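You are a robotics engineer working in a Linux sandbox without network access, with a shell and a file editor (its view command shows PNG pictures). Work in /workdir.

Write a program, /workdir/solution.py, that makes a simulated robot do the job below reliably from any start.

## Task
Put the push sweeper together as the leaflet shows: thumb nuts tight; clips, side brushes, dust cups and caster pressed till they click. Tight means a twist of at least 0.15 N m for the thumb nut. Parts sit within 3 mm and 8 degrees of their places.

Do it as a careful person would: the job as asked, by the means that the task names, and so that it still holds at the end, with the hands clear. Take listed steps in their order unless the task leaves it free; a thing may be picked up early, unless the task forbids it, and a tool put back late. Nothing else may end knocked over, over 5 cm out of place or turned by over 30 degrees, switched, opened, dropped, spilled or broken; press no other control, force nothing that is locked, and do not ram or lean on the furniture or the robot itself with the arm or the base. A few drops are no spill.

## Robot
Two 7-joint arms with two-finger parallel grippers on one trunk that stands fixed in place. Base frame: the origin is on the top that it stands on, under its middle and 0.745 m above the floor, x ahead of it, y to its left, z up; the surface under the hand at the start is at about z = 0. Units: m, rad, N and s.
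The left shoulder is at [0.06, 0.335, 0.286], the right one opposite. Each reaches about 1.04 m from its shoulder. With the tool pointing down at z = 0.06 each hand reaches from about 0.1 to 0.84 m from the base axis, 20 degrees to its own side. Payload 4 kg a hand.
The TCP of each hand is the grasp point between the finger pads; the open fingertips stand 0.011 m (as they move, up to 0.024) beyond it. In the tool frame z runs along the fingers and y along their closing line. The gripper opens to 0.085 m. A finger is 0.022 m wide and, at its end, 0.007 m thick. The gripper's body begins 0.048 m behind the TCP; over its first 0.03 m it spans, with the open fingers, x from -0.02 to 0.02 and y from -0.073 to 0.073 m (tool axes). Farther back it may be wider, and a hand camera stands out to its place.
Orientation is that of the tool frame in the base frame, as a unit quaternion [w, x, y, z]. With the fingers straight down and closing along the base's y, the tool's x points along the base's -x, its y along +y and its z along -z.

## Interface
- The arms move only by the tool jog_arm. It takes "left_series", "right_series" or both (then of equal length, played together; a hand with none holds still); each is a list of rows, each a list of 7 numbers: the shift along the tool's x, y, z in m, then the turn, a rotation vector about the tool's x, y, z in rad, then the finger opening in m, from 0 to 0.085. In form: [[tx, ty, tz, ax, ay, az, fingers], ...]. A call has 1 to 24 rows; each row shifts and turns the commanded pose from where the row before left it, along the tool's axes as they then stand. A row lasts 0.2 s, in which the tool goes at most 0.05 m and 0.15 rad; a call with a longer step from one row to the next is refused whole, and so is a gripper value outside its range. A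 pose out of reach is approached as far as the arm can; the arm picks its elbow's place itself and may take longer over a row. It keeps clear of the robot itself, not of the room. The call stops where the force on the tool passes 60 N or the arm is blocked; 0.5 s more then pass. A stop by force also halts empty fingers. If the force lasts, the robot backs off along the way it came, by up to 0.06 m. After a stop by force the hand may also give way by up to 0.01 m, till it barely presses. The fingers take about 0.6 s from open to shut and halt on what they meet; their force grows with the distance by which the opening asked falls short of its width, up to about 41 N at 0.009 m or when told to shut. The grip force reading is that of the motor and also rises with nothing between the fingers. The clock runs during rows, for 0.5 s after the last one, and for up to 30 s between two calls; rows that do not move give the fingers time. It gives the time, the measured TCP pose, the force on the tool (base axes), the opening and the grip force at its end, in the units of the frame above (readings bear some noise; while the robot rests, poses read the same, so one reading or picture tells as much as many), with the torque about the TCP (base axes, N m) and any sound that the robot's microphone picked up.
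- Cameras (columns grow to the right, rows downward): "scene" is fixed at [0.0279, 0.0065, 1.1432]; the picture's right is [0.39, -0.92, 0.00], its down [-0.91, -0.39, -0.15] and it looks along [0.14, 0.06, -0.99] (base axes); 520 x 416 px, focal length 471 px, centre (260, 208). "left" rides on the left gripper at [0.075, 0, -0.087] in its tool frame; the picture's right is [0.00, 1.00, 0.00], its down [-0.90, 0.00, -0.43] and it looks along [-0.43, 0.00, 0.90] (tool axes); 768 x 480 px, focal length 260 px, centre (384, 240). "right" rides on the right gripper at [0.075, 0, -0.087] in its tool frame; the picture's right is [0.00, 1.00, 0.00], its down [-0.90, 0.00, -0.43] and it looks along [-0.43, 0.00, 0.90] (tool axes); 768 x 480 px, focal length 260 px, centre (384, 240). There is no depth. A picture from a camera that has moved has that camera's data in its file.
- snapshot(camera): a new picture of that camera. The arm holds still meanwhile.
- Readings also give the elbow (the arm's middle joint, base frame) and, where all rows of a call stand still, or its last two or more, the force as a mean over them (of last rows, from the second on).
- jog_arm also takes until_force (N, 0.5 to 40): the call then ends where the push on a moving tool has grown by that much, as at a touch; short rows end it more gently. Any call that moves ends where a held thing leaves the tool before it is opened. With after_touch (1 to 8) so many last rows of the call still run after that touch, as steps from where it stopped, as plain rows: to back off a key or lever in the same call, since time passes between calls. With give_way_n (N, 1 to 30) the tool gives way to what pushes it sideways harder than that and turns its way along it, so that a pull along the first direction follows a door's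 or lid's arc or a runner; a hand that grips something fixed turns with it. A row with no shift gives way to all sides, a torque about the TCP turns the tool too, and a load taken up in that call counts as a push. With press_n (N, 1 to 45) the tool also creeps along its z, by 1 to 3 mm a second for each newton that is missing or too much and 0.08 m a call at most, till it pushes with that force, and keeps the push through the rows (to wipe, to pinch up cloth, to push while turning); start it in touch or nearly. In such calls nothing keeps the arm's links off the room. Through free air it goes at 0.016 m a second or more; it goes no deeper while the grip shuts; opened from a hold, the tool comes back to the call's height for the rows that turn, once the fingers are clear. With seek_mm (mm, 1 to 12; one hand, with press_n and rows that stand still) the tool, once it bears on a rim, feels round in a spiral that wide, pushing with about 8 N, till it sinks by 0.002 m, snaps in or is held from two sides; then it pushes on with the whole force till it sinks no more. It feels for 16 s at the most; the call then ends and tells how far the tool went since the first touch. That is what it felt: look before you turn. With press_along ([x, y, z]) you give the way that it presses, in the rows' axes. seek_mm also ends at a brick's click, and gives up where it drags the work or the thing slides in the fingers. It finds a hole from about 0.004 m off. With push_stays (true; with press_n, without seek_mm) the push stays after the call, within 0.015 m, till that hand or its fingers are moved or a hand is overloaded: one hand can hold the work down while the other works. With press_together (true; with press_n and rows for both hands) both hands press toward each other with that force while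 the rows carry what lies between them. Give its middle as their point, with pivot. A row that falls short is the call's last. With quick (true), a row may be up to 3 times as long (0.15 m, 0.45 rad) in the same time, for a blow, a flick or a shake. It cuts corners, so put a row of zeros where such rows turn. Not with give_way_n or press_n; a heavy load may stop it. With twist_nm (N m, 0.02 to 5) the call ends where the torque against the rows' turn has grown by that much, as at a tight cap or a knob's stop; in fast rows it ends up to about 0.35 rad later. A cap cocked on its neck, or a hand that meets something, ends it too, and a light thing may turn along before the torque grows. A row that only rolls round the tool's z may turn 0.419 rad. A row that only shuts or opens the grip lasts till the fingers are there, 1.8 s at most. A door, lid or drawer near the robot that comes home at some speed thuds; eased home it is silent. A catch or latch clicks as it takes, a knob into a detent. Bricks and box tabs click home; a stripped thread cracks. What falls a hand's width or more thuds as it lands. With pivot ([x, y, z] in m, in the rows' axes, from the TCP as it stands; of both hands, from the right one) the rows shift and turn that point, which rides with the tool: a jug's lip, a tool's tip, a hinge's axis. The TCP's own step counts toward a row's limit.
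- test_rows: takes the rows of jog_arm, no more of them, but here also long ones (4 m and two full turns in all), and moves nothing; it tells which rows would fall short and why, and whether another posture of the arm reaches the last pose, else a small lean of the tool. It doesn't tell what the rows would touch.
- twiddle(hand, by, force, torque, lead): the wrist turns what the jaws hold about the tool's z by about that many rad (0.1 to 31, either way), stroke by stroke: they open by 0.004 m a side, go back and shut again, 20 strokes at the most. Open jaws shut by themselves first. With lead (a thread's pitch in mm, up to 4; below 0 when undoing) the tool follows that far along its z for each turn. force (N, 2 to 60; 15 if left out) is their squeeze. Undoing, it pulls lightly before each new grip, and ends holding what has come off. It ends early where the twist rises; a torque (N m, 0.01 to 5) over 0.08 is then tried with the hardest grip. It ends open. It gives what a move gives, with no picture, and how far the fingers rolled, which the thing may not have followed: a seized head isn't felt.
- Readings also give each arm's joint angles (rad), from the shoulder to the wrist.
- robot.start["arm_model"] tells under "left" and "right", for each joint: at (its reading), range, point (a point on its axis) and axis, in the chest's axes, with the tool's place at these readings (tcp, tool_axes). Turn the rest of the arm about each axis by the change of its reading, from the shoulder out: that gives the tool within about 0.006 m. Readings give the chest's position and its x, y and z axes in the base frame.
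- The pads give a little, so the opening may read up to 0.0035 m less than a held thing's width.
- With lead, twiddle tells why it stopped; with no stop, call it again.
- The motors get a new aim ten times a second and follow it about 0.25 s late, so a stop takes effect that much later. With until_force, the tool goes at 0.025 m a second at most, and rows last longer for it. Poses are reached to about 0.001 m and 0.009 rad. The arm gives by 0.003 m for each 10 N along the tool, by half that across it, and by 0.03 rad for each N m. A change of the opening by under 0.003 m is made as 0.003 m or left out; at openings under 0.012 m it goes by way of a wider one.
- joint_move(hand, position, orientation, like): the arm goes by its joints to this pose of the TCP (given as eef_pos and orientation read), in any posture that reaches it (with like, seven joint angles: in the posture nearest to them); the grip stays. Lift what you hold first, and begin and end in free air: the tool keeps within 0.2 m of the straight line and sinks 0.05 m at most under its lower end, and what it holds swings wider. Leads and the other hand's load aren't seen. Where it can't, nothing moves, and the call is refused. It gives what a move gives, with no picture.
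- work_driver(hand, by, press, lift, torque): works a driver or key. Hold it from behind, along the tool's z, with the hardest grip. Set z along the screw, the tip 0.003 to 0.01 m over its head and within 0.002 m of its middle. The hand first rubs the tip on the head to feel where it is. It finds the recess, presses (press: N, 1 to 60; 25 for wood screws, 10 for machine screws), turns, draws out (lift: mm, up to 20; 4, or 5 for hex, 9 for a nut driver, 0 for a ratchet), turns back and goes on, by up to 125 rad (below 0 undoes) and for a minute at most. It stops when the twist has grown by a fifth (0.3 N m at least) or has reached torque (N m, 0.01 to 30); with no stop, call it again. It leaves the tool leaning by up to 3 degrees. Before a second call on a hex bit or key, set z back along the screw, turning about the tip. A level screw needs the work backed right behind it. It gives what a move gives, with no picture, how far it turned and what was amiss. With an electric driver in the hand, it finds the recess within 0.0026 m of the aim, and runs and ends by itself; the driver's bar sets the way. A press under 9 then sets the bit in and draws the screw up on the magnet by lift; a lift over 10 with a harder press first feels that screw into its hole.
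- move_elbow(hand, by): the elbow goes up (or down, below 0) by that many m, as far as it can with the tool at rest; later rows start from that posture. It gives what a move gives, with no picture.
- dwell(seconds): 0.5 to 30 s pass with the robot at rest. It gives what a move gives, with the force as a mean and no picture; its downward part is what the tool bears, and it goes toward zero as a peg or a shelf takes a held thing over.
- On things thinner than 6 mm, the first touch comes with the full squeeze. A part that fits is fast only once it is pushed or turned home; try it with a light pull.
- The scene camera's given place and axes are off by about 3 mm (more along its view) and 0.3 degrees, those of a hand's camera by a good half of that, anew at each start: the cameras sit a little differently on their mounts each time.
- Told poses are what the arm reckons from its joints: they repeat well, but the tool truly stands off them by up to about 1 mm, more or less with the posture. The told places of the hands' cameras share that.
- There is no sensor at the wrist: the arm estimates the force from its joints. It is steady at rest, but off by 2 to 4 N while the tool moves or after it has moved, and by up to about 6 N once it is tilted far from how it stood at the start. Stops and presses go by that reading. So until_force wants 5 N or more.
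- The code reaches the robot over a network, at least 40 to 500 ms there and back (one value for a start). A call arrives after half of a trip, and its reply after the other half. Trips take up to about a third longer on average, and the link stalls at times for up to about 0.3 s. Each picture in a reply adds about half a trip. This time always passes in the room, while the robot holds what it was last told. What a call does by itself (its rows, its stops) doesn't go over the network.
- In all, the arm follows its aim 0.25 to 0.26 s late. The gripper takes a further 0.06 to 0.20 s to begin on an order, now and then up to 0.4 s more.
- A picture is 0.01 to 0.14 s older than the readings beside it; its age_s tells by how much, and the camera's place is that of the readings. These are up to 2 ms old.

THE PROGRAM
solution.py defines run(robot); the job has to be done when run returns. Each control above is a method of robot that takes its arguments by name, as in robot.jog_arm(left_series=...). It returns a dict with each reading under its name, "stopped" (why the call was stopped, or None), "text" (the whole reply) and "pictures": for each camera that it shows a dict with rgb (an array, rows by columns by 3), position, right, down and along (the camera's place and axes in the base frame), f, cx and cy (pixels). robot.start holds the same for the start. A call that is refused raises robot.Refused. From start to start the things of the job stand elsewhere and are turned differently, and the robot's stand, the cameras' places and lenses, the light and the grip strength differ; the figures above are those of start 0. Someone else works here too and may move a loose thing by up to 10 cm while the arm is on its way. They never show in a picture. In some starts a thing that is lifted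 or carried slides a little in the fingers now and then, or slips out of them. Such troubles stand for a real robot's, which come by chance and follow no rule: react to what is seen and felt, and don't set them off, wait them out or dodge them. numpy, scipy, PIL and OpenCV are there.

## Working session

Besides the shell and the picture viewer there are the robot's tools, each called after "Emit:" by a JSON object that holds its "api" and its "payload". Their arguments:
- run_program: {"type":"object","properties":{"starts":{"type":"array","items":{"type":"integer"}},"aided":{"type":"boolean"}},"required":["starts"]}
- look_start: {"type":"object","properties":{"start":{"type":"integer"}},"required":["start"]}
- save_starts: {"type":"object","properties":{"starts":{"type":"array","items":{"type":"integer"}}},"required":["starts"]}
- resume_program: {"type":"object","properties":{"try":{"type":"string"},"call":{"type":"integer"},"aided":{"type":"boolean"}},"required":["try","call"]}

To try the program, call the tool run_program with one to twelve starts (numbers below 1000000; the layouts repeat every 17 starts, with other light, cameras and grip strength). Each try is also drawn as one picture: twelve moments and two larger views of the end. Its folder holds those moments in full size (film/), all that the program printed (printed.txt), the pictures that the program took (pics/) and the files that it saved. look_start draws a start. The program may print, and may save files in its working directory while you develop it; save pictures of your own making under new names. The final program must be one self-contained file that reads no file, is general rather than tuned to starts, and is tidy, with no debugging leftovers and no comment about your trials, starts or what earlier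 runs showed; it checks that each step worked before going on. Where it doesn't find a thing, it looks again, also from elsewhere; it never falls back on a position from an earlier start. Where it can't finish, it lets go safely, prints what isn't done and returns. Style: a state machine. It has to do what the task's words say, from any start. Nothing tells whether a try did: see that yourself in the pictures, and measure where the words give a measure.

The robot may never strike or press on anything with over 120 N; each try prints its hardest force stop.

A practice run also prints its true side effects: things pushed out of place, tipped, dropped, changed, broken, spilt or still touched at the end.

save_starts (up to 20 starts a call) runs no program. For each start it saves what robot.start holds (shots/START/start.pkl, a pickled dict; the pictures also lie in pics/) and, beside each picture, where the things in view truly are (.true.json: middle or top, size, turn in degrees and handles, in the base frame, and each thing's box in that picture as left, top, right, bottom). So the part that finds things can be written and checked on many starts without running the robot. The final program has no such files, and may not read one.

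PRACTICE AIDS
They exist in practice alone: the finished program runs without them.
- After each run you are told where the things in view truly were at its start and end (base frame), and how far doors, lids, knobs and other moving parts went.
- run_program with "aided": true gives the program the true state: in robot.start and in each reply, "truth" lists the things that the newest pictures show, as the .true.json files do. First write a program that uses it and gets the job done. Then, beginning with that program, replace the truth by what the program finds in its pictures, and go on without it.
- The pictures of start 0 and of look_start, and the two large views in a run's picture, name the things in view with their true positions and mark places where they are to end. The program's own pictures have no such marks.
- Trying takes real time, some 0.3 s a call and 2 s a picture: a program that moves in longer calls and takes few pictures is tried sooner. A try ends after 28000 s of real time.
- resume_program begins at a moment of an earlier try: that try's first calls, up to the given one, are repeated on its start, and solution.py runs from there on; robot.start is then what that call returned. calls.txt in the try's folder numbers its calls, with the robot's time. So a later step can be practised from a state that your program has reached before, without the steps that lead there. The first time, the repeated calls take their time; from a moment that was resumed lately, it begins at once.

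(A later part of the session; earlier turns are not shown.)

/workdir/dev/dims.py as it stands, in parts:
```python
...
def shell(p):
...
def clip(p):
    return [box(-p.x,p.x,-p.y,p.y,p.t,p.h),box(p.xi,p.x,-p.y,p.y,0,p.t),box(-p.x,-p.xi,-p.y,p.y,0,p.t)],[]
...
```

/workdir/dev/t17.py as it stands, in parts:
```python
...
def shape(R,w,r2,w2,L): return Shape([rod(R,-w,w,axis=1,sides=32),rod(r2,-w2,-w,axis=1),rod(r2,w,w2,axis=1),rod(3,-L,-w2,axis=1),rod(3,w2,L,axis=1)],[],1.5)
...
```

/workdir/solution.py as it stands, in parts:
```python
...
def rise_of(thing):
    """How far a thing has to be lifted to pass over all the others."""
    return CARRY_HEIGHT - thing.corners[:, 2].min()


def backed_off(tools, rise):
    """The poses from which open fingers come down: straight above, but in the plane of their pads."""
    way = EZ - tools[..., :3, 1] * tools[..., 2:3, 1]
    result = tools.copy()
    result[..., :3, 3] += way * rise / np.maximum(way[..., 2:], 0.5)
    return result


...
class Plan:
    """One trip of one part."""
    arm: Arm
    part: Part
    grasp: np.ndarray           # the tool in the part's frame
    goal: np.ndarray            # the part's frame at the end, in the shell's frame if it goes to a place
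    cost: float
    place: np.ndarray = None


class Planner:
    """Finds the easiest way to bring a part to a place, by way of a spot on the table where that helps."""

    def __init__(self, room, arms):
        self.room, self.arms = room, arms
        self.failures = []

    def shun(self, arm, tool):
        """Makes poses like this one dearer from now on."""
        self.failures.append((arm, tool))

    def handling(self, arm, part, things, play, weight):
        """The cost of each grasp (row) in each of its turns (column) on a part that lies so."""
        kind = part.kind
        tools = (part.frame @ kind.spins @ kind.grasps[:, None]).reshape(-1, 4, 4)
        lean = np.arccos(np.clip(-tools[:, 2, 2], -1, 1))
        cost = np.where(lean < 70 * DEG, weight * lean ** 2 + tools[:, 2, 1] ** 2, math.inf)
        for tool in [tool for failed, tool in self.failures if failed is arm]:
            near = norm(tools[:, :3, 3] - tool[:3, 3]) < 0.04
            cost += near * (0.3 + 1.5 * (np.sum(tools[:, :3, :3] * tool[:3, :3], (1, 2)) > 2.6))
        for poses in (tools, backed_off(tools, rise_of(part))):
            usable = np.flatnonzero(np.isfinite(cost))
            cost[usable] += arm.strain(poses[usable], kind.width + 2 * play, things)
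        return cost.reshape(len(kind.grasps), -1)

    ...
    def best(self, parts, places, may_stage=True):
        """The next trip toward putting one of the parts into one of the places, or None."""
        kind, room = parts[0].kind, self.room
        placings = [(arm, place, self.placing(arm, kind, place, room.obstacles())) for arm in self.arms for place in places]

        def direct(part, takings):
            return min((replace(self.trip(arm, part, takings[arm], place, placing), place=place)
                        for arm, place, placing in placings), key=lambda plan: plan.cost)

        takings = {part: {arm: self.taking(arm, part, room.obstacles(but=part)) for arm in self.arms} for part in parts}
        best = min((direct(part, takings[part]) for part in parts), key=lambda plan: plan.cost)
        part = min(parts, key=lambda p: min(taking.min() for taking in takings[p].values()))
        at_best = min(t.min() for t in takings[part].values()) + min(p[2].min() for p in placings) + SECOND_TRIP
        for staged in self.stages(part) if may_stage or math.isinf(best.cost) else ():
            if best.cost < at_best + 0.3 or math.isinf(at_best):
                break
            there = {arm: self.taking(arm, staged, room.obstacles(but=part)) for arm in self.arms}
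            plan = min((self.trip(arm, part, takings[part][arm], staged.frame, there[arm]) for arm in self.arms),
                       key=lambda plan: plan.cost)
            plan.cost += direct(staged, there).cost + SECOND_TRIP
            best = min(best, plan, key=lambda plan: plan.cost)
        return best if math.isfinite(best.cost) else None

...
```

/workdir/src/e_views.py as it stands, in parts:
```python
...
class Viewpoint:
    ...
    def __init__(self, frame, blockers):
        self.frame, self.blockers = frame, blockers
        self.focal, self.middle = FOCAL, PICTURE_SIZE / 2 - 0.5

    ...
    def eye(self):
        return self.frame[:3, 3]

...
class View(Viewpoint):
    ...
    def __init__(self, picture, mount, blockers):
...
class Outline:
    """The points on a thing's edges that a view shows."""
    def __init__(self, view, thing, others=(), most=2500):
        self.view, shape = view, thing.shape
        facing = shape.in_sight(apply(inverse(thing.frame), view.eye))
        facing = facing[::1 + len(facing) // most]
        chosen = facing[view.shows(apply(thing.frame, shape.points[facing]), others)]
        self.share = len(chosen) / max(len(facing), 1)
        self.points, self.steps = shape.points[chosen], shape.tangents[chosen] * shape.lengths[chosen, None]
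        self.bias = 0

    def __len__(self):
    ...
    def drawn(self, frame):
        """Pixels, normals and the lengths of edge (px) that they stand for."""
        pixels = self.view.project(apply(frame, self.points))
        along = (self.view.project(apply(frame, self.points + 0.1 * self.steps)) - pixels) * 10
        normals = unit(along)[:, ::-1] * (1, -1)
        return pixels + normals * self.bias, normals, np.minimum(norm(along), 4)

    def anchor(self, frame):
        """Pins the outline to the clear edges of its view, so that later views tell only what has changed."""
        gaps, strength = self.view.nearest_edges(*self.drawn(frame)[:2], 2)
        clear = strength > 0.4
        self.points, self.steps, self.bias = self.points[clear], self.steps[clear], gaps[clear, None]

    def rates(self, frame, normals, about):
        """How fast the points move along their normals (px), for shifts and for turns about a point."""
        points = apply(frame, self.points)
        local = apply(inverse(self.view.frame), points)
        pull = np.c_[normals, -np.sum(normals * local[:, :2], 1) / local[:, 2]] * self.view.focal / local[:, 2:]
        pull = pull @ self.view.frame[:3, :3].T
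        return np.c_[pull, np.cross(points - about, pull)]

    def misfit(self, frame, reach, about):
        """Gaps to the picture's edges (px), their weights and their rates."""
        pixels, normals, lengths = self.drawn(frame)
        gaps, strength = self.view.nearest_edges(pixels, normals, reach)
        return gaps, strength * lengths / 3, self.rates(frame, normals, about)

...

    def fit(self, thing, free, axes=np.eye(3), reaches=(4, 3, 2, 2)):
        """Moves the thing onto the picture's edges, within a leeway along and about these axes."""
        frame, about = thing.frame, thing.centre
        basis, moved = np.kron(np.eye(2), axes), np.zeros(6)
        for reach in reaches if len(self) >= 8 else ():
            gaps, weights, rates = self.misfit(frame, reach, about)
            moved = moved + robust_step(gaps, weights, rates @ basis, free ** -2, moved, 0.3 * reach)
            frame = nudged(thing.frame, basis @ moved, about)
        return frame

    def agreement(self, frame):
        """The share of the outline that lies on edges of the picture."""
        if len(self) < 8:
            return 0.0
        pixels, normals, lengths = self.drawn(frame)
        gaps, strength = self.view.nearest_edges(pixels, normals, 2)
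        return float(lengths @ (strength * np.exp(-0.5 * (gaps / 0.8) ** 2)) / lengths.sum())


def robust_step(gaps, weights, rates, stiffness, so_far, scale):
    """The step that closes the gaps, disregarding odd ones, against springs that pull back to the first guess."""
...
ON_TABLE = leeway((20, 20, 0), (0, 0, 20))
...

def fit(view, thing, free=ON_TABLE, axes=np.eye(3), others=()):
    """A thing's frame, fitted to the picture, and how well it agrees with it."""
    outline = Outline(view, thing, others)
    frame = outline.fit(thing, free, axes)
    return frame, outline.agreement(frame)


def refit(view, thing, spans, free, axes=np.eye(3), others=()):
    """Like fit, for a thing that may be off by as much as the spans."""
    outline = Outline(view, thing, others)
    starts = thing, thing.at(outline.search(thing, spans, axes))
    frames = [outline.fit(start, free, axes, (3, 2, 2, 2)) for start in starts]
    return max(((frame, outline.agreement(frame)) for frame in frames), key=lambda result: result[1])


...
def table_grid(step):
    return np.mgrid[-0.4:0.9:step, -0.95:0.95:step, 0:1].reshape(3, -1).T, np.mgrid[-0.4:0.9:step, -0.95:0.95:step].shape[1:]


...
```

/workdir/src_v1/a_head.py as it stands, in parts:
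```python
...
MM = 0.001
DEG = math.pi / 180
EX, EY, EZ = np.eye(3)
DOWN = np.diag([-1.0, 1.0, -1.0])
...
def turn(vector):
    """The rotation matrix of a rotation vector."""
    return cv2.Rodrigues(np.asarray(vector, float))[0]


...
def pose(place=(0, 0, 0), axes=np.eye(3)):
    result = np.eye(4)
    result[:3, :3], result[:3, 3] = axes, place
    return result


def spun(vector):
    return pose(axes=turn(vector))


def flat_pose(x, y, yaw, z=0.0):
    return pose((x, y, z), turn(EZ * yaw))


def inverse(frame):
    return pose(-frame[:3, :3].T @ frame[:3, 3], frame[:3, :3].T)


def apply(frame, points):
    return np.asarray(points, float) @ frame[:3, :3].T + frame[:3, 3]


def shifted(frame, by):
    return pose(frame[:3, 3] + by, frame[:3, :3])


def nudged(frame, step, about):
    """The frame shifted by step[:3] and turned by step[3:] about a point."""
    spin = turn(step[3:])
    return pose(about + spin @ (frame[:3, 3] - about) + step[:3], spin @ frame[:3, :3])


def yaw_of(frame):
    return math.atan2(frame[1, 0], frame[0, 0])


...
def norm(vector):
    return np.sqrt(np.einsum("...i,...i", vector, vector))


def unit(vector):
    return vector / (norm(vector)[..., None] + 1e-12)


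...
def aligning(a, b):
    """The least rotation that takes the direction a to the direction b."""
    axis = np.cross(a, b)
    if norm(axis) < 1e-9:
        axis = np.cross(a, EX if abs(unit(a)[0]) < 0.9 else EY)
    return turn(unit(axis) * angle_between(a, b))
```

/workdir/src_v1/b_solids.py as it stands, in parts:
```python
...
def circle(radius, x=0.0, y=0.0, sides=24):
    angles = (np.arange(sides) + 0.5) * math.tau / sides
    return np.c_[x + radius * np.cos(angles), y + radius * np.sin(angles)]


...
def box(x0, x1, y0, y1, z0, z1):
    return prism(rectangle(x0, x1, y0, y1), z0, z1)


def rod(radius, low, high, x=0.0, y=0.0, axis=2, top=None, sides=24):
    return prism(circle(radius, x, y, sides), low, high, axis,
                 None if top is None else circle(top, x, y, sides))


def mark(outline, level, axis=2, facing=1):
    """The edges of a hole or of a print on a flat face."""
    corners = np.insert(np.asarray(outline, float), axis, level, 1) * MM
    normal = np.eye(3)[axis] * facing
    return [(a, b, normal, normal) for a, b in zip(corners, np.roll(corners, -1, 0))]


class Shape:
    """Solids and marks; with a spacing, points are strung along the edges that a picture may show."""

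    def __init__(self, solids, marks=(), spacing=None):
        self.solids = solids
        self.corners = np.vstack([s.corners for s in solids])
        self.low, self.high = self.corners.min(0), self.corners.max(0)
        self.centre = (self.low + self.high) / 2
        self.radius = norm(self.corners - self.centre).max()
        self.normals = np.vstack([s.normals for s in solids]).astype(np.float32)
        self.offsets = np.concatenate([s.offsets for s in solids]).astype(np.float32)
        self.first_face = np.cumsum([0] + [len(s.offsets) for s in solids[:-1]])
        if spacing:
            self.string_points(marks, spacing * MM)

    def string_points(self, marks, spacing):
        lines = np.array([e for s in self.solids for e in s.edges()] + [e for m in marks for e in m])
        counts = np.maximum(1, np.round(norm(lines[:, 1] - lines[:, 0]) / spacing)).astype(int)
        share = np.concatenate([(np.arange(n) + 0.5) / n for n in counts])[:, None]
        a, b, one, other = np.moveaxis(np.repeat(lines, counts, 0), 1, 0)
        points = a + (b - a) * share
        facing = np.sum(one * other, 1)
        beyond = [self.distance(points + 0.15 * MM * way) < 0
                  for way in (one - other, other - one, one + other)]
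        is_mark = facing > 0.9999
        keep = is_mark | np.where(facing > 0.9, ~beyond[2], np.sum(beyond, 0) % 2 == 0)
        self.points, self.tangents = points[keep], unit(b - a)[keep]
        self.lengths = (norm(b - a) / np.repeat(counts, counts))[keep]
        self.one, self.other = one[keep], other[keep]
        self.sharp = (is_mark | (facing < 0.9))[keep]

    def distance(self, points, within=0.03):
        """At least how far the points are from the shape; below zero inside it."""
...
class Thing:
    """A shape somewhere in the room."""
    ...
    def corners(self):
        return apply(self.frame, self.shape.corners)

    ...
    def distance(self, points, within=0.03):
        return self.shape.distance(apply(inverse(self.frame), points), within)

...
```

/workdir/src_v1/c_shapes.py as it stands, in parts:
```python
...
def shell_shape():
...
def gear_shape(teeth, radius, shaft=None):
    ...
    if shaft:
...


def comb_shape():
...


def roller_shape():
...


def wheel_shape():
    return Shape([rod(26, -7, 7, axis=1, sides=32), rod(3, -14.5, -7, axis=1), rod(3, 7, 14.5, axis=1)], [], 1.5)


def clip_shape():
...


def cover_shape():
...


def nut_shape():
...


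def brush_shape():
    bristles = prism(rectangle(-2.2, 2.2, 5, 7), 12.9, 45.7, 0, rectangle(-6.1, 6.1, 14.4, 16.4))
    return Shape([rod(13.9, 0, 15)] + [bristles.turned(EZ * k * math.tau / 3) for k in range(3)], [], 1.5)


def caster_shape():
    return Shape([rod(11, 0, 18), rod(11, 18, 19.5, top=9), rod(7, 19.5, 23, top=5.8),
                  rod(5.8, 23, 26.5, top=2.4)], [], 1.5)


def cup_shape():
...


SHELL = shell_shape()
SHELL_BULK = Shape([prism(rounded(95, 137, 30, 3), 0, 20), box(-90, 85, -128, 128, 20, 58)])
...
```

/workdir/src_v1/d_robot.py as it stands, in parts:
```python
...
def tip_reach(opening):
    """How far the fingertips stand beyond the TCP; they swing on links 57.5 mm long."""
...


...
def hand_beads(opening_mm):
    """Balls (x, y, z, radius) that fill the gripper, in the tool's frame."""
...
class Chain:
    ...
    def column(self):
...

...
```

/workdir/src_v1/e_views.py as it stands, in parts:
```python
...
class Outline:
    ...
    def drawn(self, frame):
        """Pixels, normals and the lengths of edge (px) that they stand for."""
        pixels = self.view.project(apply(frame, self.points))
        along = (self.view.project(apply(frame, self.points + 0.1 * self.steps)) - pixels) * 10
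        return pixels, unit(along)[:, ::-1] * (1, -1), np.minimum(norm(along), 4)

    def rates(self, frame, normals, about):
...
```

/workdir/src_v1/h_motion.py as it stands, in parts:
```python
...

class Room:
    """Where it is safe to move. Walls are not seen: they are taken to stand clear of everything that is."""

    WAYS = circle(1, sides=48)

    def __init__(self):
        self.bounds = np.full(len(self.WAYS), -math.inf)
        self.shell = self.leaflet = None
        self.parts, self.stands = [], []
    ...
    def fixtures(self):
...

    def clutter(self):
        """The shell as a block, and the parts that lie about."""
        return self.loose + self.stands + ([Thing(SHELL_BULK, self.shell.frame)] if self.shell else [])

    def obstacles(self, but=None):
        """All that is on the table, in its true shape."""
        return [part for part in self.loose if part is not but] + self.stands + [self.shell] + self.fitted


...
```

```bash
cd /workdir && python - <<'EOF'
import re
def sub(path,a,b,count=1):
    s=open(path).read();assert a in s,(path,a);open(path,'w').write(s.replace(a,b,count))
sub('src/b_solids.py','''    def __init__(self, solids, marks=(), spacing=None):''','''    def __init__(self, solids, marks=(), spacing=None, creases=True):''')
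sub('src/b_solids.py','self.string_points(marks, spacing * MM)','self.string_points(marks, spacing * MM, creases)')
sub('src/b_solids.py','def string_points(self, marks, spacing):','def string_points(self, marks, spacing, creases):')
sub('src/b_solids.py','self.sharp = (is_mark | (facing < 0.9))[keep]','self.sharp = (is_mark | creases & (facing < 0.9))[keep]')
sub('src/c_shapes.py','''    return Shape([rod(26, -7, 7, axis=1, sides=32), rod(3, -14.5, -7, axis=1), rod(3, 7, 14.5, axis=1)], [], 1.5)''',
'''    solids = [rod(26, -5, 5, axis=1, sides=32)]
    for s in (1, -1):
        solids += [rod(26, 5 * s, 7 * s, axis=1, top=24, sides=32), rod(3, 7 * s, 14.2 * s, axis=1)]
    return Shape(solids, [], 1.5, creases=False)''')
sub('src/c_shapes.py','''SHELL = shell_shape()''','''def cradle_shape(length, inner, outer):
    return Shape([box(-23, 23, -length, length, 0, 6)] + [box(-11, 11, s * inner, s * outer, 6, 38) for s in (1, -1)])


SHELL = shell_shape()''')
s=open('src/e_views.py').read()
s=s.replace('''        self.bias = 0
''','').replace('''        normals = unit(along)[:, ::-1] * (1, -1)
        return pixels + normals * self.bias, normals, np.minimum(norm(along), 4)
''','''        return pixels, unit(along)[:, ::-1] * (1, -1), np.minimum(norm(along), 4)
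''')
a=s.index('    def anchor(self');b=s.index('    def rates(self');s=s[:a]+s[b:]
a=s.index('    def fit(self, thing');b=s.index('    def agreement(self');s=s[:a]+s[b:]
s=s.replace('''def fit(view, thing, free=ON_TABLE, axes=np.eye(3), others=()):
    """A thing's frame, fitted to the picture, and how well it agrees with it."""
    outline = Outline(view, thing, others)
    frame = outline.fit(thing, free, axes)
''','''def settle(outlines, thing, free, axes=np.eye(3), reaches=(4, 3, 2, 2)):
    """Moves a thing onto the edges in the views of its outlines, within a leeway along and about these axes."""
    frame, about = thing.frame, thing.centre
    basis, moved = np.kron(np.eye(2), axes), np.zeros(6)
    outlines = [outline for outline in outlines if len(outline) >= 8]
    for reach in reaches if outlines else ():
        gaps, weights, rates = map(np.concatenate, zip(*(outline.misfit(frame, reach, about) for outline in outlines)))
        moved = moved + robust_step(gaps, weights, rates @ basis, free ** -2, moved, 0.3 * reach)
        frame = nudged(thing.frame, basis @ moved, about)
    return frame


def fit(view, thing, free=ON_TABLE, axes=np.eye(3), others=()):
    """A thing's frame, fitted to the picture, and how well it agrees with it."""
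    outline = Outline(view, thing, others)
    frame = settle([outline], thing, free, axes)
''').replace('frames = [outline.fit(start, free, axes, (3, 2, 2, 2)) for start in starts]','frames = [settle([outline], start, free, axes, (3, 2, 2, 2)) for start in starts]')
open('src/e_views.py','w').write(s)
EOF
cat > src/f_kinds.py <<'EOF'


# ---------------------------------------------------------------- the kinds of part

def both_sides(x, y, z):
    return [pose(np.array([x, side * y, z]) * MM) for side in (1, -1)]


def in_the_middle(x, z):
    return [pose(np.array([x, 0, z]) * MM)]


def spins_about(axis, degrees):
    return np.array([spun(axis * angle * DEG) for angle in degrees])


ROUND = spins_about(EZ, range(0, 360, 15))
END_FOR_END = spins_about(EZ, (0, 180))
ONE_WAY = spins_about(EZ, (0,))
ROLLING = np.vstack([spins_about(EY, range(0, 360, 10)) @ spin for spin in END_FOR_END])
UPRIGHT, OVERTURNED, ON_SIDE, ON_END = -EZ, EZ, EX, EY
GEAR_DOWNS = (UPRIGHT, EX + 0.55 * EZ, OVERTURNED)
TILTS = (0, 10, -10, 20, -20, 30, -30, 45, -45)


@dataclass
class Grasps:
    """Frames of the tool in a part's frame, and the part's width between the pads in each."""
    frames: np.ndarray
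    widths: np.ndarray

    def __add__(self, other):
        return Grasps(np.vstack([self.frames, other.frames]), np.r_[self.widths, other.widths])

    def __getitem__(self, rows):
        return Grasps(self.frames[rows], self.widths[rows])


def from_above(width, level, tilts=TILTS, spots=(0,), yaws=(90,)):
    """Grasps in which the pads reach down to a level (mm) and close along y, turned by a yaw."""
    frames = []
    for yaw, spot, tilt in itertools.product(yaws, spots, np.multiply(tilts, DEG)):
        aside = np.clip(15 * math.sin(tilt), -10, 10)
        touch = pose(np.array([spot, 0, level + abs(math.sin(tilt)) * (11 - abs(aside))]) * MM, turn(EY * tilt) @ DOWN)
        frames.append(spun(EZ * yaw * DEG) @ touch @ pose((aside * MM, 0, -tip_reach(width * MM))))
    return Grasps(np.array(frames), np.full(len(frames), width * MM))


def from_all_round(width, axes, points):
    """Grasps that close along one of the axes, with the ends of the pads on one of the points (mm)."""
    frames = [pose(np.multiply(point, MM), aligning(EY, axis)) @ spin
              @ pose((aside * MM, 0, depth * MM - tip_reach(width * MM)))
              for axis, point, spin in itertools.product(axes, points, spins_about(EY, range(0, 360, 15)))
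              for aside, depth in itertools.product((-7, -3.5, 0, 3.5, 7), (3.5, 7))]
    return Grasps(np.array(frames), np.full(len(frames), width * MM))


@dataclass(eq=False)
class Kind:
    """How a part looks, how it is held, and where and how it goes into the shell."""
    name: str
    shape: Shape
    places: list                # its frames in the finished shell
    entry: float                # how far above its place it first meets the shell
    tint: tuple                 # log of red and of blue over green
    shade: tuple                # the range of the log of its brightness over the table's
    period: float               # the turn about its z after which it looks the same
    spins: np.ndarray           # the turns of it that make no difference to its place
    downs: tuple                # the directions in its frame on which it can rest, the upright one first
    grasps: Grasps              # to fit it with
    pinches: Grasps             # to take it up with, however it lies
    rights_itself: int = 0      # from how many degrees it falls back upright
    clicks: bool = False
    perch: float = None         # the height of its frame on the stand that it comes on
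    stand: Shape = None
    rests: list = field(init=False)

    def __post_init__(self):
        facets = ConvexHull(self.shape.corners).equations
        self.rests = []
        for down in self.downs:
            *normal, offset = facets[np.argmax(facets[:, :3] @ unit(down))]
            self.rests.append(pose((0, 0, -offset), aligning(np.array(normal), -EZ)))

    @property
    def likenesses(self):
        """The turns about its z after which it looks the same."""
        return spins_about(EZ, np.arange(0, 359, self.period / DEG or 1))

    @property
    def is_grey(self):
        return norm(np.array(self.tint)) < 0.2


@dataclass(eq=False)
class Part(Thing):
    kind: Kind
    fitted: bool = False
    score: float = 0.0          # in the view that gave its frame
    seen_from: float = math.inf
    sightings: tuple = ()       # pairs of an eye and a score
    askew: bool = False         # it lies on other things, not in one of its rests

    @property
    def evidence(self):
        return sum(max(score - 0.4, 0) for _, score in self.sightings)

    @property
    def is_sure(self):
        return self.evidence >= 0.38

    @property
    def trust(self):
        return self.score / max(self.seen_from, 0.25)

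    @property
    def is_upright(self):
        return self.frame[2, 2] > 0.99 and not self.askew

    @property
    def stand(self):
        """The stand on which it lies, if any."""
        if self.kind.perch and self.is_upright and abs(self.frame[2, 3] - self.kind.perch) < 2.5 * MM:
            return Thing(self.kind.stand, flat_pose(*self.frame[:2, 3], yaw_of(self.frame)))
        return None


def gear_kind(name, teeth, radius, x, y, tint, shade, shaft=None):
    return Kind(name, gear_shape(teeth, radius, shaft), both_sides(x, y, 11), 16 * MM, tint, shade, math.tau / teeth,
                ROUND, GEAR_DOWNS[:2 if shaft else 3], from_above(14, 10),
                from_all_round(14, [EX], [(0, 0, 16)]) + from_all_round(2 * radius + 6, [EX], [(0, 0, 4)]), 30)


SMALL_GEAR = gear_kind("small gear", 12, 9.8, 6, 90, (0.01, -0.02), (-0.45, 0.45))
MIDDLE_GEAR = gear_kind("middle gear", 14, 11.8, 28.4, 76, (0.19, -0.7), (-1, 0.3))
LARGE_GEAR = gear_kind("large gear", 20, 17.7, 61.1, 86.5, (-0.24, 0.43), (-1.2, 0.2), shaft=38)
COMB = Kind(
    "comb", comb_shape(), in_the_middle(15.75, 4.2), 16 * MM, (-0.35, -0.34), (-1.4, 0), 180 * DEG,
    END_FOR_END, (UPRIGHT, ON_SIDE, ON_END), from_above(10, 6),
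    from_all_round(10, [EX], [(0, 0, 18)]) + from_all_round(37, [EZ, -EZ], [(3, 0, 18.5)]))
ROLLER = Kind(
    "roller", roller_shape(), in_the_middle(-19, 31.1), 9 * MM, (0.23, 0.47), (-1, 0.2), 180 * DEG,
    ROLLING, (UPRIGHT,), from_above(43, -5, TILTS[:7], (-30, 30)),
    from_above(43, -5, TILTS, (-45, -15, 15, 45)), perch=0.033, stand=cradle_shape(85, 63, 75))
WHEEL = Kind(
    "wheel", wheel_shape(), both_sides(-19, 112.25, 31.1), 32 * MM, (0.01, 0.03), (-1.8, -0.45), 180 * DEG,
    ROLLING, (UPRIGHT, EY - 0.4 * EZ), from_above(14, 9, (0,), yaws=(0,)),
    from_above(14, 9, (0,), yaws=(0,)) + from_all_round(52, [EX], [(0, 0, 0)]),
    perch=0.033, stand=cradle_shape(28, 8.5, 15.5))
CLIP = Kind(
    "clip", clip_shape(), both_sides(-19, 85.5, 29), 8.2 * MM, (0.52, -0.48), (-0.9, 0.4), 180 * DEG,
    END_FOR_END, (UPRIGHT, OVERTURNED, ON_SIDE, ON_END), from_above(26.6, 5),
    from_all_round(26.6, [EX], [(0, 0, 10), (0, 10, 10), (0, -10, 10)]) + from_all_round(34, [EY], [(0, 0, 13.5)]),
    20, clicks=True)
COVER = Kind(
    "cover", cover_shape(), in_the_middle(61.1, 31.5), 17.5 * MM, (0.01, -0.01), (0.15, 0.9), 180 * DEG,
    END_FOR_END, (UPRIGHT,), from_above(46, -2) + from_above(46, 1.5, (0, 10, -10)),
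    from_above(46, 1.5, TILTS[:7], (-30, 0, 30)), perch=0.01, stand=Shape([box(-32, 32, -70, 70, 0, 3)]))
NUT = Kind(
    "thumb nut", nut_shape(), both_sides(61.1, 27, 37.5), 8.2 * MM, (0, 0.03), (-1.8, -0.3), 0,
    ROUND, (UPRIGHT, ON_SIDE), from_above(25.2, 3, (0,)), from_all_round(25.2, [EX], [(0, 0, 12)]), 20)
BRUSH = Kind(
    "side brush", brush_shape(), both_sides(61.1, 86.5, 39), 10 * MM, (0.83, -0.02), (-1.3, 0.2), 120 * DEG,
    ROUND, (UPRIGHT, OVERTURNED), from_above(27.8, 3, spots=(-7, 7)),
    from_all_round(27.8, [EX], [(0, 0, 4), (0, 0, 11)]), 30, clicks=True)
CASTER = Kind(
    "caster", caster_shape(), in_the_middle(-69, 30), 9 * MM, (0, 0.01), (-0.7, 0.15), 0,
    ROUND, (UPRIGHT, ON_SIDE), from_above(22, 3), from_all_round(22, [EX], [(0, 0, 14)]), 10, clicks=True)
CUP = Kind(
    "dust cup", cup_shape(), both_sides(-68.9, 64.45, 4.2), 16 * MM, (-0.05, 0.06), (-0.7, 0.5), 360 * DEG,
    ONE_WAY, (UPRIGHT, ON_SIDE, -ON_SIDE, OVERTURNED, ON_END, -ON_END),
    from_above(40, 26, spots=(-9, 9), yaws=(90, -90)),
    from_all_round(40, [EX, -EX], [(0, 0, 29), (0, 0, 5)]) + from_all_round(34, [EZ, -EZ], [(0, 0, 17)]),
    20, clicks=True)
KINDS = (SMALL_GEAR, MIDDLE_GEAR, LARGE_GEAR, COMB, ROLLER, WHEEL, CLIP, COVER, NUT, BRUSH, CASTER, CUP)
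EOF
```

```text
(no output)
```

```bash
cd /workdir && python - <<'EOF'
def sub(path,a,b,count=1):
    s=open(path).read();assert a in s,(path,a);open(path,'w').write(s.replace(a,b,count))
p='src/f_kinds.py'
sub(p,'(UPRIGHT, ON_SIDE, ON_END), from_above(10, 6)','(UPRIGHT, ON_END, ON_SIDE), from_above(10, 6)')
sub(p,'(UPRIGHT, OVERTURNED, ON_SIDE, ON_END)','(UPRIGHT, ON_SIDE, ON_END, OVERTURNED)')
sub(p,'(UPRIGHT, ON_SIDE, -ON_SIDE, OVERTURNED, ON_END, -ON_END)','(UPRIGHT, ON_END, -ON_END, OVERTURNED, ON_SIDE, -ON_SIDE)')
sub(p,'can rest, the upright one first','can rest, from easy to awkward')
sub(p,'[(0, 0, 4), (0, 0, 11)]), 30, clicks','[(0, 0, 4), (0, 0, 11)]), 90, clicks')
sub(p,'return self.frame[2, 2] > 0.99 and not self.askew','return (self.frame @ self.kind.spins)[:, 2, 2].max() > 0.99 and not self.askew')
sub(p,'''            return Thing(self.kind.stand, flat_pose(*self.frame[:2, 3], yaw_of(self.frame)))''','''            return Thing(self.kind.stand, flat_pose(*self.frame[:2, 3], math.atan2(-self.frame[0, 1], self.frame[1, 1])))''')
sub('src/c_shapes.py','''for k in range(3)], [], 1.5)''','''for k in range(3)],
                 [mark(circle(5.3), 0, facing=-1)], 1.5)''')
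sub('src/c_shapes.py','''                  rod(5.8, 23, 26.5, top=2.4)], [], 1.5)''','''                  rod(5.8, 23, 26.5, top=2.4)], [mark(circle(4.3), 0, facing=-1)], 1.5)''')
EOF
cat > src/i_plan.py <<'EOF'


# ---------------------------------------------------------------- choosing an arm and a grasp

CARRY_HEIGHT = 0.074
WIDE_PLAY, CLOSE_PLAY = 5 * MM, 2 * MM
SECOND_TRIP = 1.0
STARTING_STEPS = 12             # the steps of ROUND through which a nut is turned onto its thread in one grip


def rise_of(thing):
    """How far a thing has to be lifted to pass over all the others."""
    return max(CARRY_HEIGHT - thing.corners[:, 2].min(), 0.03)


def backed_off(tools, rise):
    """The poses from which open fingers come down: straight above, but in the plane of their pads."""
    way = EZ - tools[..., :3, 1] * tools[..., 2:3, 1]
    result = tools.copy()
    result[..., :3, 3] += way * rise / np.maximum(way[..., 2:], 0.5)
    return result


def poise(tools, openings, weight):
    """The cost of the tool's lean, for rows of poses with one opening each; infinite where it meets the table."""
    lean, slant = np.arccos(np.clip(-tools[..., 2, 2], -1, 1)), np.abs(tools[..., 2, 1])
    cost = np.where((lean < 72 * DEG) & (slant < 0.6), weight * lean ** 2 + 5 * slant ** 2, math.inf)
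    for opening in np.unique(openings):
        beads, chosen = hand_beads(round(opening / MM)), np.isfinite(cost) & (openings == opening)[:, None]
        heights = (tools[chosen][:, 2, :3] @ beads[:, :3].T + tools[chosen][:, 2, 3:] - beads[:, 3]).min(1)
        cost[chosen] += np.where(heights > 0.7 * MM, np.maximum(1 - heights / (3 * MM), 0), math.inf)
    return cost


@lru_cache(maxsize=None)
def landings(kind):
    """The ways to set a part down: its frames when it is let go, those in which it then rests, and their costs."""
    ways = (EX,) if kind.spins is ROUND else (EX, -EX, EY, -EY)
    choices = [(rest, rest, 3.0 + order if order else 0.0) for order, rest in enumerate(kind.rests)]
    choices += [(spun(way * angle * DEG) @ kind.rests[0], kind.rests[0], 1.5 * angle / max(kind.rights_itself, 30))
                for angle in range(10, kind.rights_itself + 1, 10) for way in ways]
    frames, rests, costs = zip(*((frame @ spin, rest @ spin, cost) for frame, rest, cost in choices for spin in kind.spins))
    frames = [shifted(frame, -EZ * apply(frame, kind.shape.corners)[:, 2].min()) for frame in frames]
    return np.array(frames), np.array(rests), np.array(costs)


@dataclass(eq=False)
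class Plan:
    """One trip of one part."""
    arm: Arm
    part: Part
    grasp: np.ndarray           # the tool in the part's frame
    width: float
    goal: np.ndarray            # the part's frame at the end, in the shell's frame if it goes to a place
    cost: float
    place: np.ndarray = None
    play: float = WIDE_PLAY     # between the part and each open finger, where it is taken


def cheapest(plans):
    return min((plan for plan in plans if plan and math.isfinite(plan.cost)), key=lambda plan: plan.cost, default=None)


class Planner:
    """Finds the easiest way to bring a part to a place, by way of a spot on the table where that helps."""

    def __init__(self, room, arms):
        self.room, self.arms = room, arms
        self.failures = []

    def shun(self, arm, tool):
        """Makes poses like this one dearer from now on."""
        self.failures.append((arm, tool))

    def costs(self, arm, tools, openings, rise, things, weight):
        """The cost of coming down to each pose; the rows of poses have one opening each."""
        cost = poise(tools, openings, weight)
        for tool in [tool for failed, tool in self.failures if failed is arm]:
            near = norm(tools[..., :3, 3] - tool[:3, 3]) < 0.04
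            cost += near * (0.3 + 1.5 * (np.sum(tools[..., :3, :3] * tool[:3, :3], (-2, -1)) > 2.6))
        for (height, share), opening in itertools.product(((0, 1), (0.012, 0), (rise, 1)), np.unique(openings)):
            usable = np.isfinite(cost) & (openings == opening)[:, None]
            strain = arm.strain(backed_off(tools[usable], height), opening, things)
            cost[usable] += strain if share else np.where(np.isfinite(strain), 0, math.inf)
        return cost

    def taking(self, arm, part, grasps, play, others):
        """The cost of each grasp (row) in each of its turns (column) on a part that lies so."""
        tools = part.frame @ part.kind.spins @ grasps.frames[:, None]
        return self.costs(arm, tools, grasps.widths + 2 * play, rise_of(part), others + [part], 1.5)

    def placing(self, arm, kind, grasps, place, others):
        """The same for a part in its place."""
        there = Thing(kind.shape, self.room.shell.frame @ place)
        tools = there.frame @ kind.spins @ grasps.frames[:, None]
        cost = self.costs(arm, tools, grasps.widths + 2 * CLOSE_PLAY, rise_of(there), others, 6)
        return np.mean([np.roll(cost, steps, 1) for steps in range(1 + STARTING_STEPS * (kind is NUT))], 0)

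    def pressing(self, arm, part):
        """The pose in which shut fingers bear on the top of a part, or None."""
        grasps = from_above(0, part.shape.high[2] / MM)
        tools = (part.frame @ ROUND @ grasps.frames[:, None]).reshape(1, -1, 4, 4)
        cost = self.costs(arm, tools, np.zeros(1), 0.04, self.room.obstacles(), 10)[0]
        cost += 0.1 * (3 - np.sum(tools[0, :, :3, :3] * arm.tool[:3, :3], (1, 2)))
        return tools[0, cost.argmin()] if np.isfinite(cost).any() else None

    def best(self, parts, places, may_stage=True):
        """The next trip toward putting one of the parts into one of the places, or None."""
        kind = parts[0].kind
        placings = [(arm, place, self.placing(arm, kind, kind.grasps, place, self.room.obstacles()))
                    for arm in self.arms for place in places]
        least = min(placing.min() for _, _, placing in placings)
        for play, grasps in itertools.product((WIDE_PLAY, CLOSE_PLAY), (kind.grasps, kind.pinches)):
            plan = cheapest(self.direct(part, placings, play, self.room.obstacles(part)) for part in parts if part.is_upright)
            if plan and (plan.cost < least + SECOND_TRIP + 0.8 or not may_stage):
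                return plan
            staged = [self.staging(arm, part, grasps, play, placings) for part in parts for arm in self.arms
                      if part.is_upright or grasps is kind.pinches]
            plan = cheapest([plan] + staged)
            if plan:
                return plan
        return None

    def direct(self, part, placings, play, others):
        """The best trip from where a part stands straight to a place."""
        kind, plans = part.kind, []
        takings = {arm: self.taking(arm, part, kind.grasps, play, others) for arm in self.arms}
        for arm, place, placing in placings:
            costs = takings[arm].min(1) + placing.min(1)
            row = costs.argmin()
            first, last = kind.spins[takings[arm][row].argmin()], kind.spins[placing[row].argmin()]
            plans.append(Plan(arm, part, first @ kind.grasps.frames[row], kind.grasps.widths[row],
                              place @ last @ inverse(first), costs[row], place, play))
        return cheapest(plans)

    def staging(self, arm, part, grasps, play, placings):
        """The best trip of this arm that leaves the part lying better than it does."""
        taking = self.taking(arm, part, grasps, play, self.room.obstacles(part))
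        rows = np.flatnonzero(np.isfinite(taking.min(1)))
        holds = Grasps(part.kind.spins[taking.argmin(1)] @ grasps.frames, grasps.widths)[rows]
        plan = self.setting_down(arm, part, holds, taking.min(1)[rows], placings) if len(rows) else None
        return plan and replace(plan, play=play)

    def setting_down(self, arm, part, holds, so_far, placings=()):
        """The best of these holds, with a spot and a way to put the part on the table."""
        frames, rests, extra = landings(part.kind)
        others, spots = self.room.obstacles(part), self.free_spots(part)
        openings = holds.widths + 2 * WIDE_PLAY
        rough = so_far[:, None] + extra + poise(frames @ holds.frames[:, None], openings, 1.5)
        rows, columns = np.unravel_index(np.argsort(rough, None), rough.shape)
        firsts = np.sort(np.unique(rows * 100 + np.round(extra[columns] * 10), return_index=True)[1])[:12]
        rows, columns = rows[firsts], columns[firsts]
        goals = spots @ frames[columns, None]
        costs = self.costs(arm, goals @ holds.frames[rows, None], openings[rows], CARRY_HEIGHT, others, 1.5)
        costs += (so_far[rows] + extra[columns] + SECOND_TRIP)[:, None]
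        plans = []
        for spot in np.argsort(costs.min(0))[::1 if part.kind.spins is not ROUND else 3][:16]:
            k = costs[:, spot].argmin()
            if not costs[k, spot] + 1 < min([plan.cost for plan in plans], default=math.inf):
                break
            staged = Part(part.shape, spots[spot] @ rests[columns[k]], part.kind)
            onward = self.direct(staged, placings, WIDE_PLAY, others) if placings and staged.is_upright else None
            plans.append(Plan(arm, part, holds.frames[rows[k]], holds.widths[rows[k]], goals[k, spot],
                              costs[k, spot] + (min(onward.cost, 4) if onward else 4 * bool(placings))))
        return cheapest(plans)

    def free_spots(self, part):
        """Frames, turned every way, on free spots of the table that both arms reach well."""
        room, cells = self.room, table_grid(0.02)[0]
        hull = ConvexHull(room.on_table).equations
        cells = cells[(cells[:, :2] @ hull[:, :2].T + hull[:, 2]).max(1) < -0.5 * part.shape.radius]
        things = [t for t in room.clutter() + room.fixtures() if t is not part] + [a.chain.column() for a in self.arms]
        gaps = np.min([t.distance(cells + EZ * 0.002, 0.2) for t in things], 0) - part.shape.radius
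        reaches = np.abs([norm((cells - arm.chain.shoulder)[:, :2]) - 0.43 for arm in self.arms])
        costs = reaches.max(0) + 0.5 * reaches.min(0) + 4 * np.maximum(0.045 - gaps, 0) + 100 * (gaps < 0.012)
        spots = []
        while not spots or len(spots) < 7 * 12 and costs.min() < 100:
            cell = cells[costs.argmin()]
            costs[norm(cells - cell) < 0.09] = math.inf
            spots += [flat_pose(*cell[:2], yaw) for yaw in np.arange(0, 360, 30) * DEG]
        return np.array(spots)

    def onward(self, plan, places):
        """A new goal for the part in the fingers: one of the places if that can be, else the table."""
        arm, kind = plan.arm, plan.part.kind
        hold, plans = Grasps(inverse(arm.load.frame)[None], np.array([plan.width])), []
        for place in places:
            costs = self.placing(arm, kind, hold, place, self.room.obstacles())[0]
            plans.append(replace(plan, goal=place @ kind.spins[costs.argmin()], cost=costs.min(), place=place))
        return cheapest(plans) or self.setting_down(arm, plan.part, hold, np.zeros(1))
EOF
python - <<'EOF'
def sub(path,a,b,count=1):
    s=open(path).read();assert a in s,(path,a);open(path,'w').write(s.replace(a,b,count))
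p='/workdir/src/h_motion.py'
sub(p,'''class Room:''','''class Slip(Setback):
    """A part has left the fingers."""


class Room:''')
sub(p,'''        return self.loose + self.stands + ([Thing(SHELL_BULK, self.shell.frame)] if self.shell else [])
''','''        return self.lying_about() + ([Thing(SHELL_BULK, self.shell.frame)] if self.shell else [])
''')
sub(p,'''    def clutter(self):''','''    def lying_about(self):
        """The loose parts that there is good reason to believe in, and their stands."""
        parts = [part for part in self.loose if part.evidence > 0.2]
        return parts + [part.stand for part in parts if part.stand and part.is_sure] + self.stands

    def clutter(self):''')
sub(p,'''        return [part for part in self.loose if part is not but] + self.stands + [self.shell] + self.fitted''','''        return [thing for thing in self.lying_about() if thing is not but] + [self.shell] + self.fitted''')
EOF
cat dev/t6.py | cut -c1-200
```

```text
from lib import *
import lib;lib.dbg=lambda *a:None
r=Rec(f'010_start{sys.argv[1]}');mounts={}
for side in ('left','right'):
    idx=[i for i,e in enumerate(r.V) if e['side']==side][4:];vs=[r.view(i) for i in idx];f,a=find_shell(vs);mounts[side],f,ag=calibrate(vs,Thing(SHELL,f),np.eye(4))
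vs=[r.view(i,mounts[r.V[i]['side']]) for i in range(2,len(r.V))]
room=r.room;arms=list(r.arms.values());room.shell=Thing(SHELL,f)
for a in arms: room.widen(a.chain.shoulder,0.1)
room.widen(np.zeros(3),0.2);room.widen(room.leaflet.corners,0)
sc=Scout(room,arms);sc.stake_out(room.shell);pl=Planner(room,arms)
for v in vs: sc.notice(v)
0 and print([(p.kind.name,round(p.score,2)) for p in sorted(room.parts,key=lambda p:KINDS.index(p.kind))])
for kind in KINDS:
    places=list(kind.places);staged=False
    while places:
        parts=sorted((p for p in room.loose if p.kind is kind),key=lambda p:-Scout.trust(p))[:len(places)]
        t=time.time();plan=parts and pl.best(parts,places,not staged)
        if not plan or plan.cost>3:
            for p in parts: print('   take',p.centre,round(p.score,2),[pl.taking(a,p,room.obstacles(but=p)).min().round(2) for a in arms])
            for q in places: print('   place',[pl.placing(a,kind,q,room.obstacles()).min().round(2) for a in arms])
        if not plan: print(kind.name,'NONE');break
        T=plan.part.frame@plan.grasp;T2=(room.shell.frame if plan.place is not None else np.eye(4))@plan.goal@plan.grasp
        if plan.cost>3: print(kind.name,plan.arm.side,round(plan.cost,2),plan.part.centre[:2],'lean',round(math.acos(-T[2,2])/DEG),round(math.acos(max(-1,min(1,-T2[2,2])))/DEG),'STAGE' if plan.place i
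        room.parts.remove(plan.part);p=plan.part.at(plan.goal);p.fitted=plan.place is not None;room.parts.append(p)
        places=[q for q in places if q is not plan.place];staged=plan.place is None

p=Part(ROLLER.shape,room.shell.frame@ROLLER.places[0],ROLLER)
b=hand_beads(47)
for sp,a in zip(ROLLING,range(-50,51,10)):
    T=p.frame@sp@ROLLER.grasps[0];c=apply(T,b[:,:3])
    print(a,[round((t.distance(c)-b[:,3]).min()*1000,1) for t in [room.shell]+[q for q in room.fitted if q.kind is COMB]],end='; ')
```

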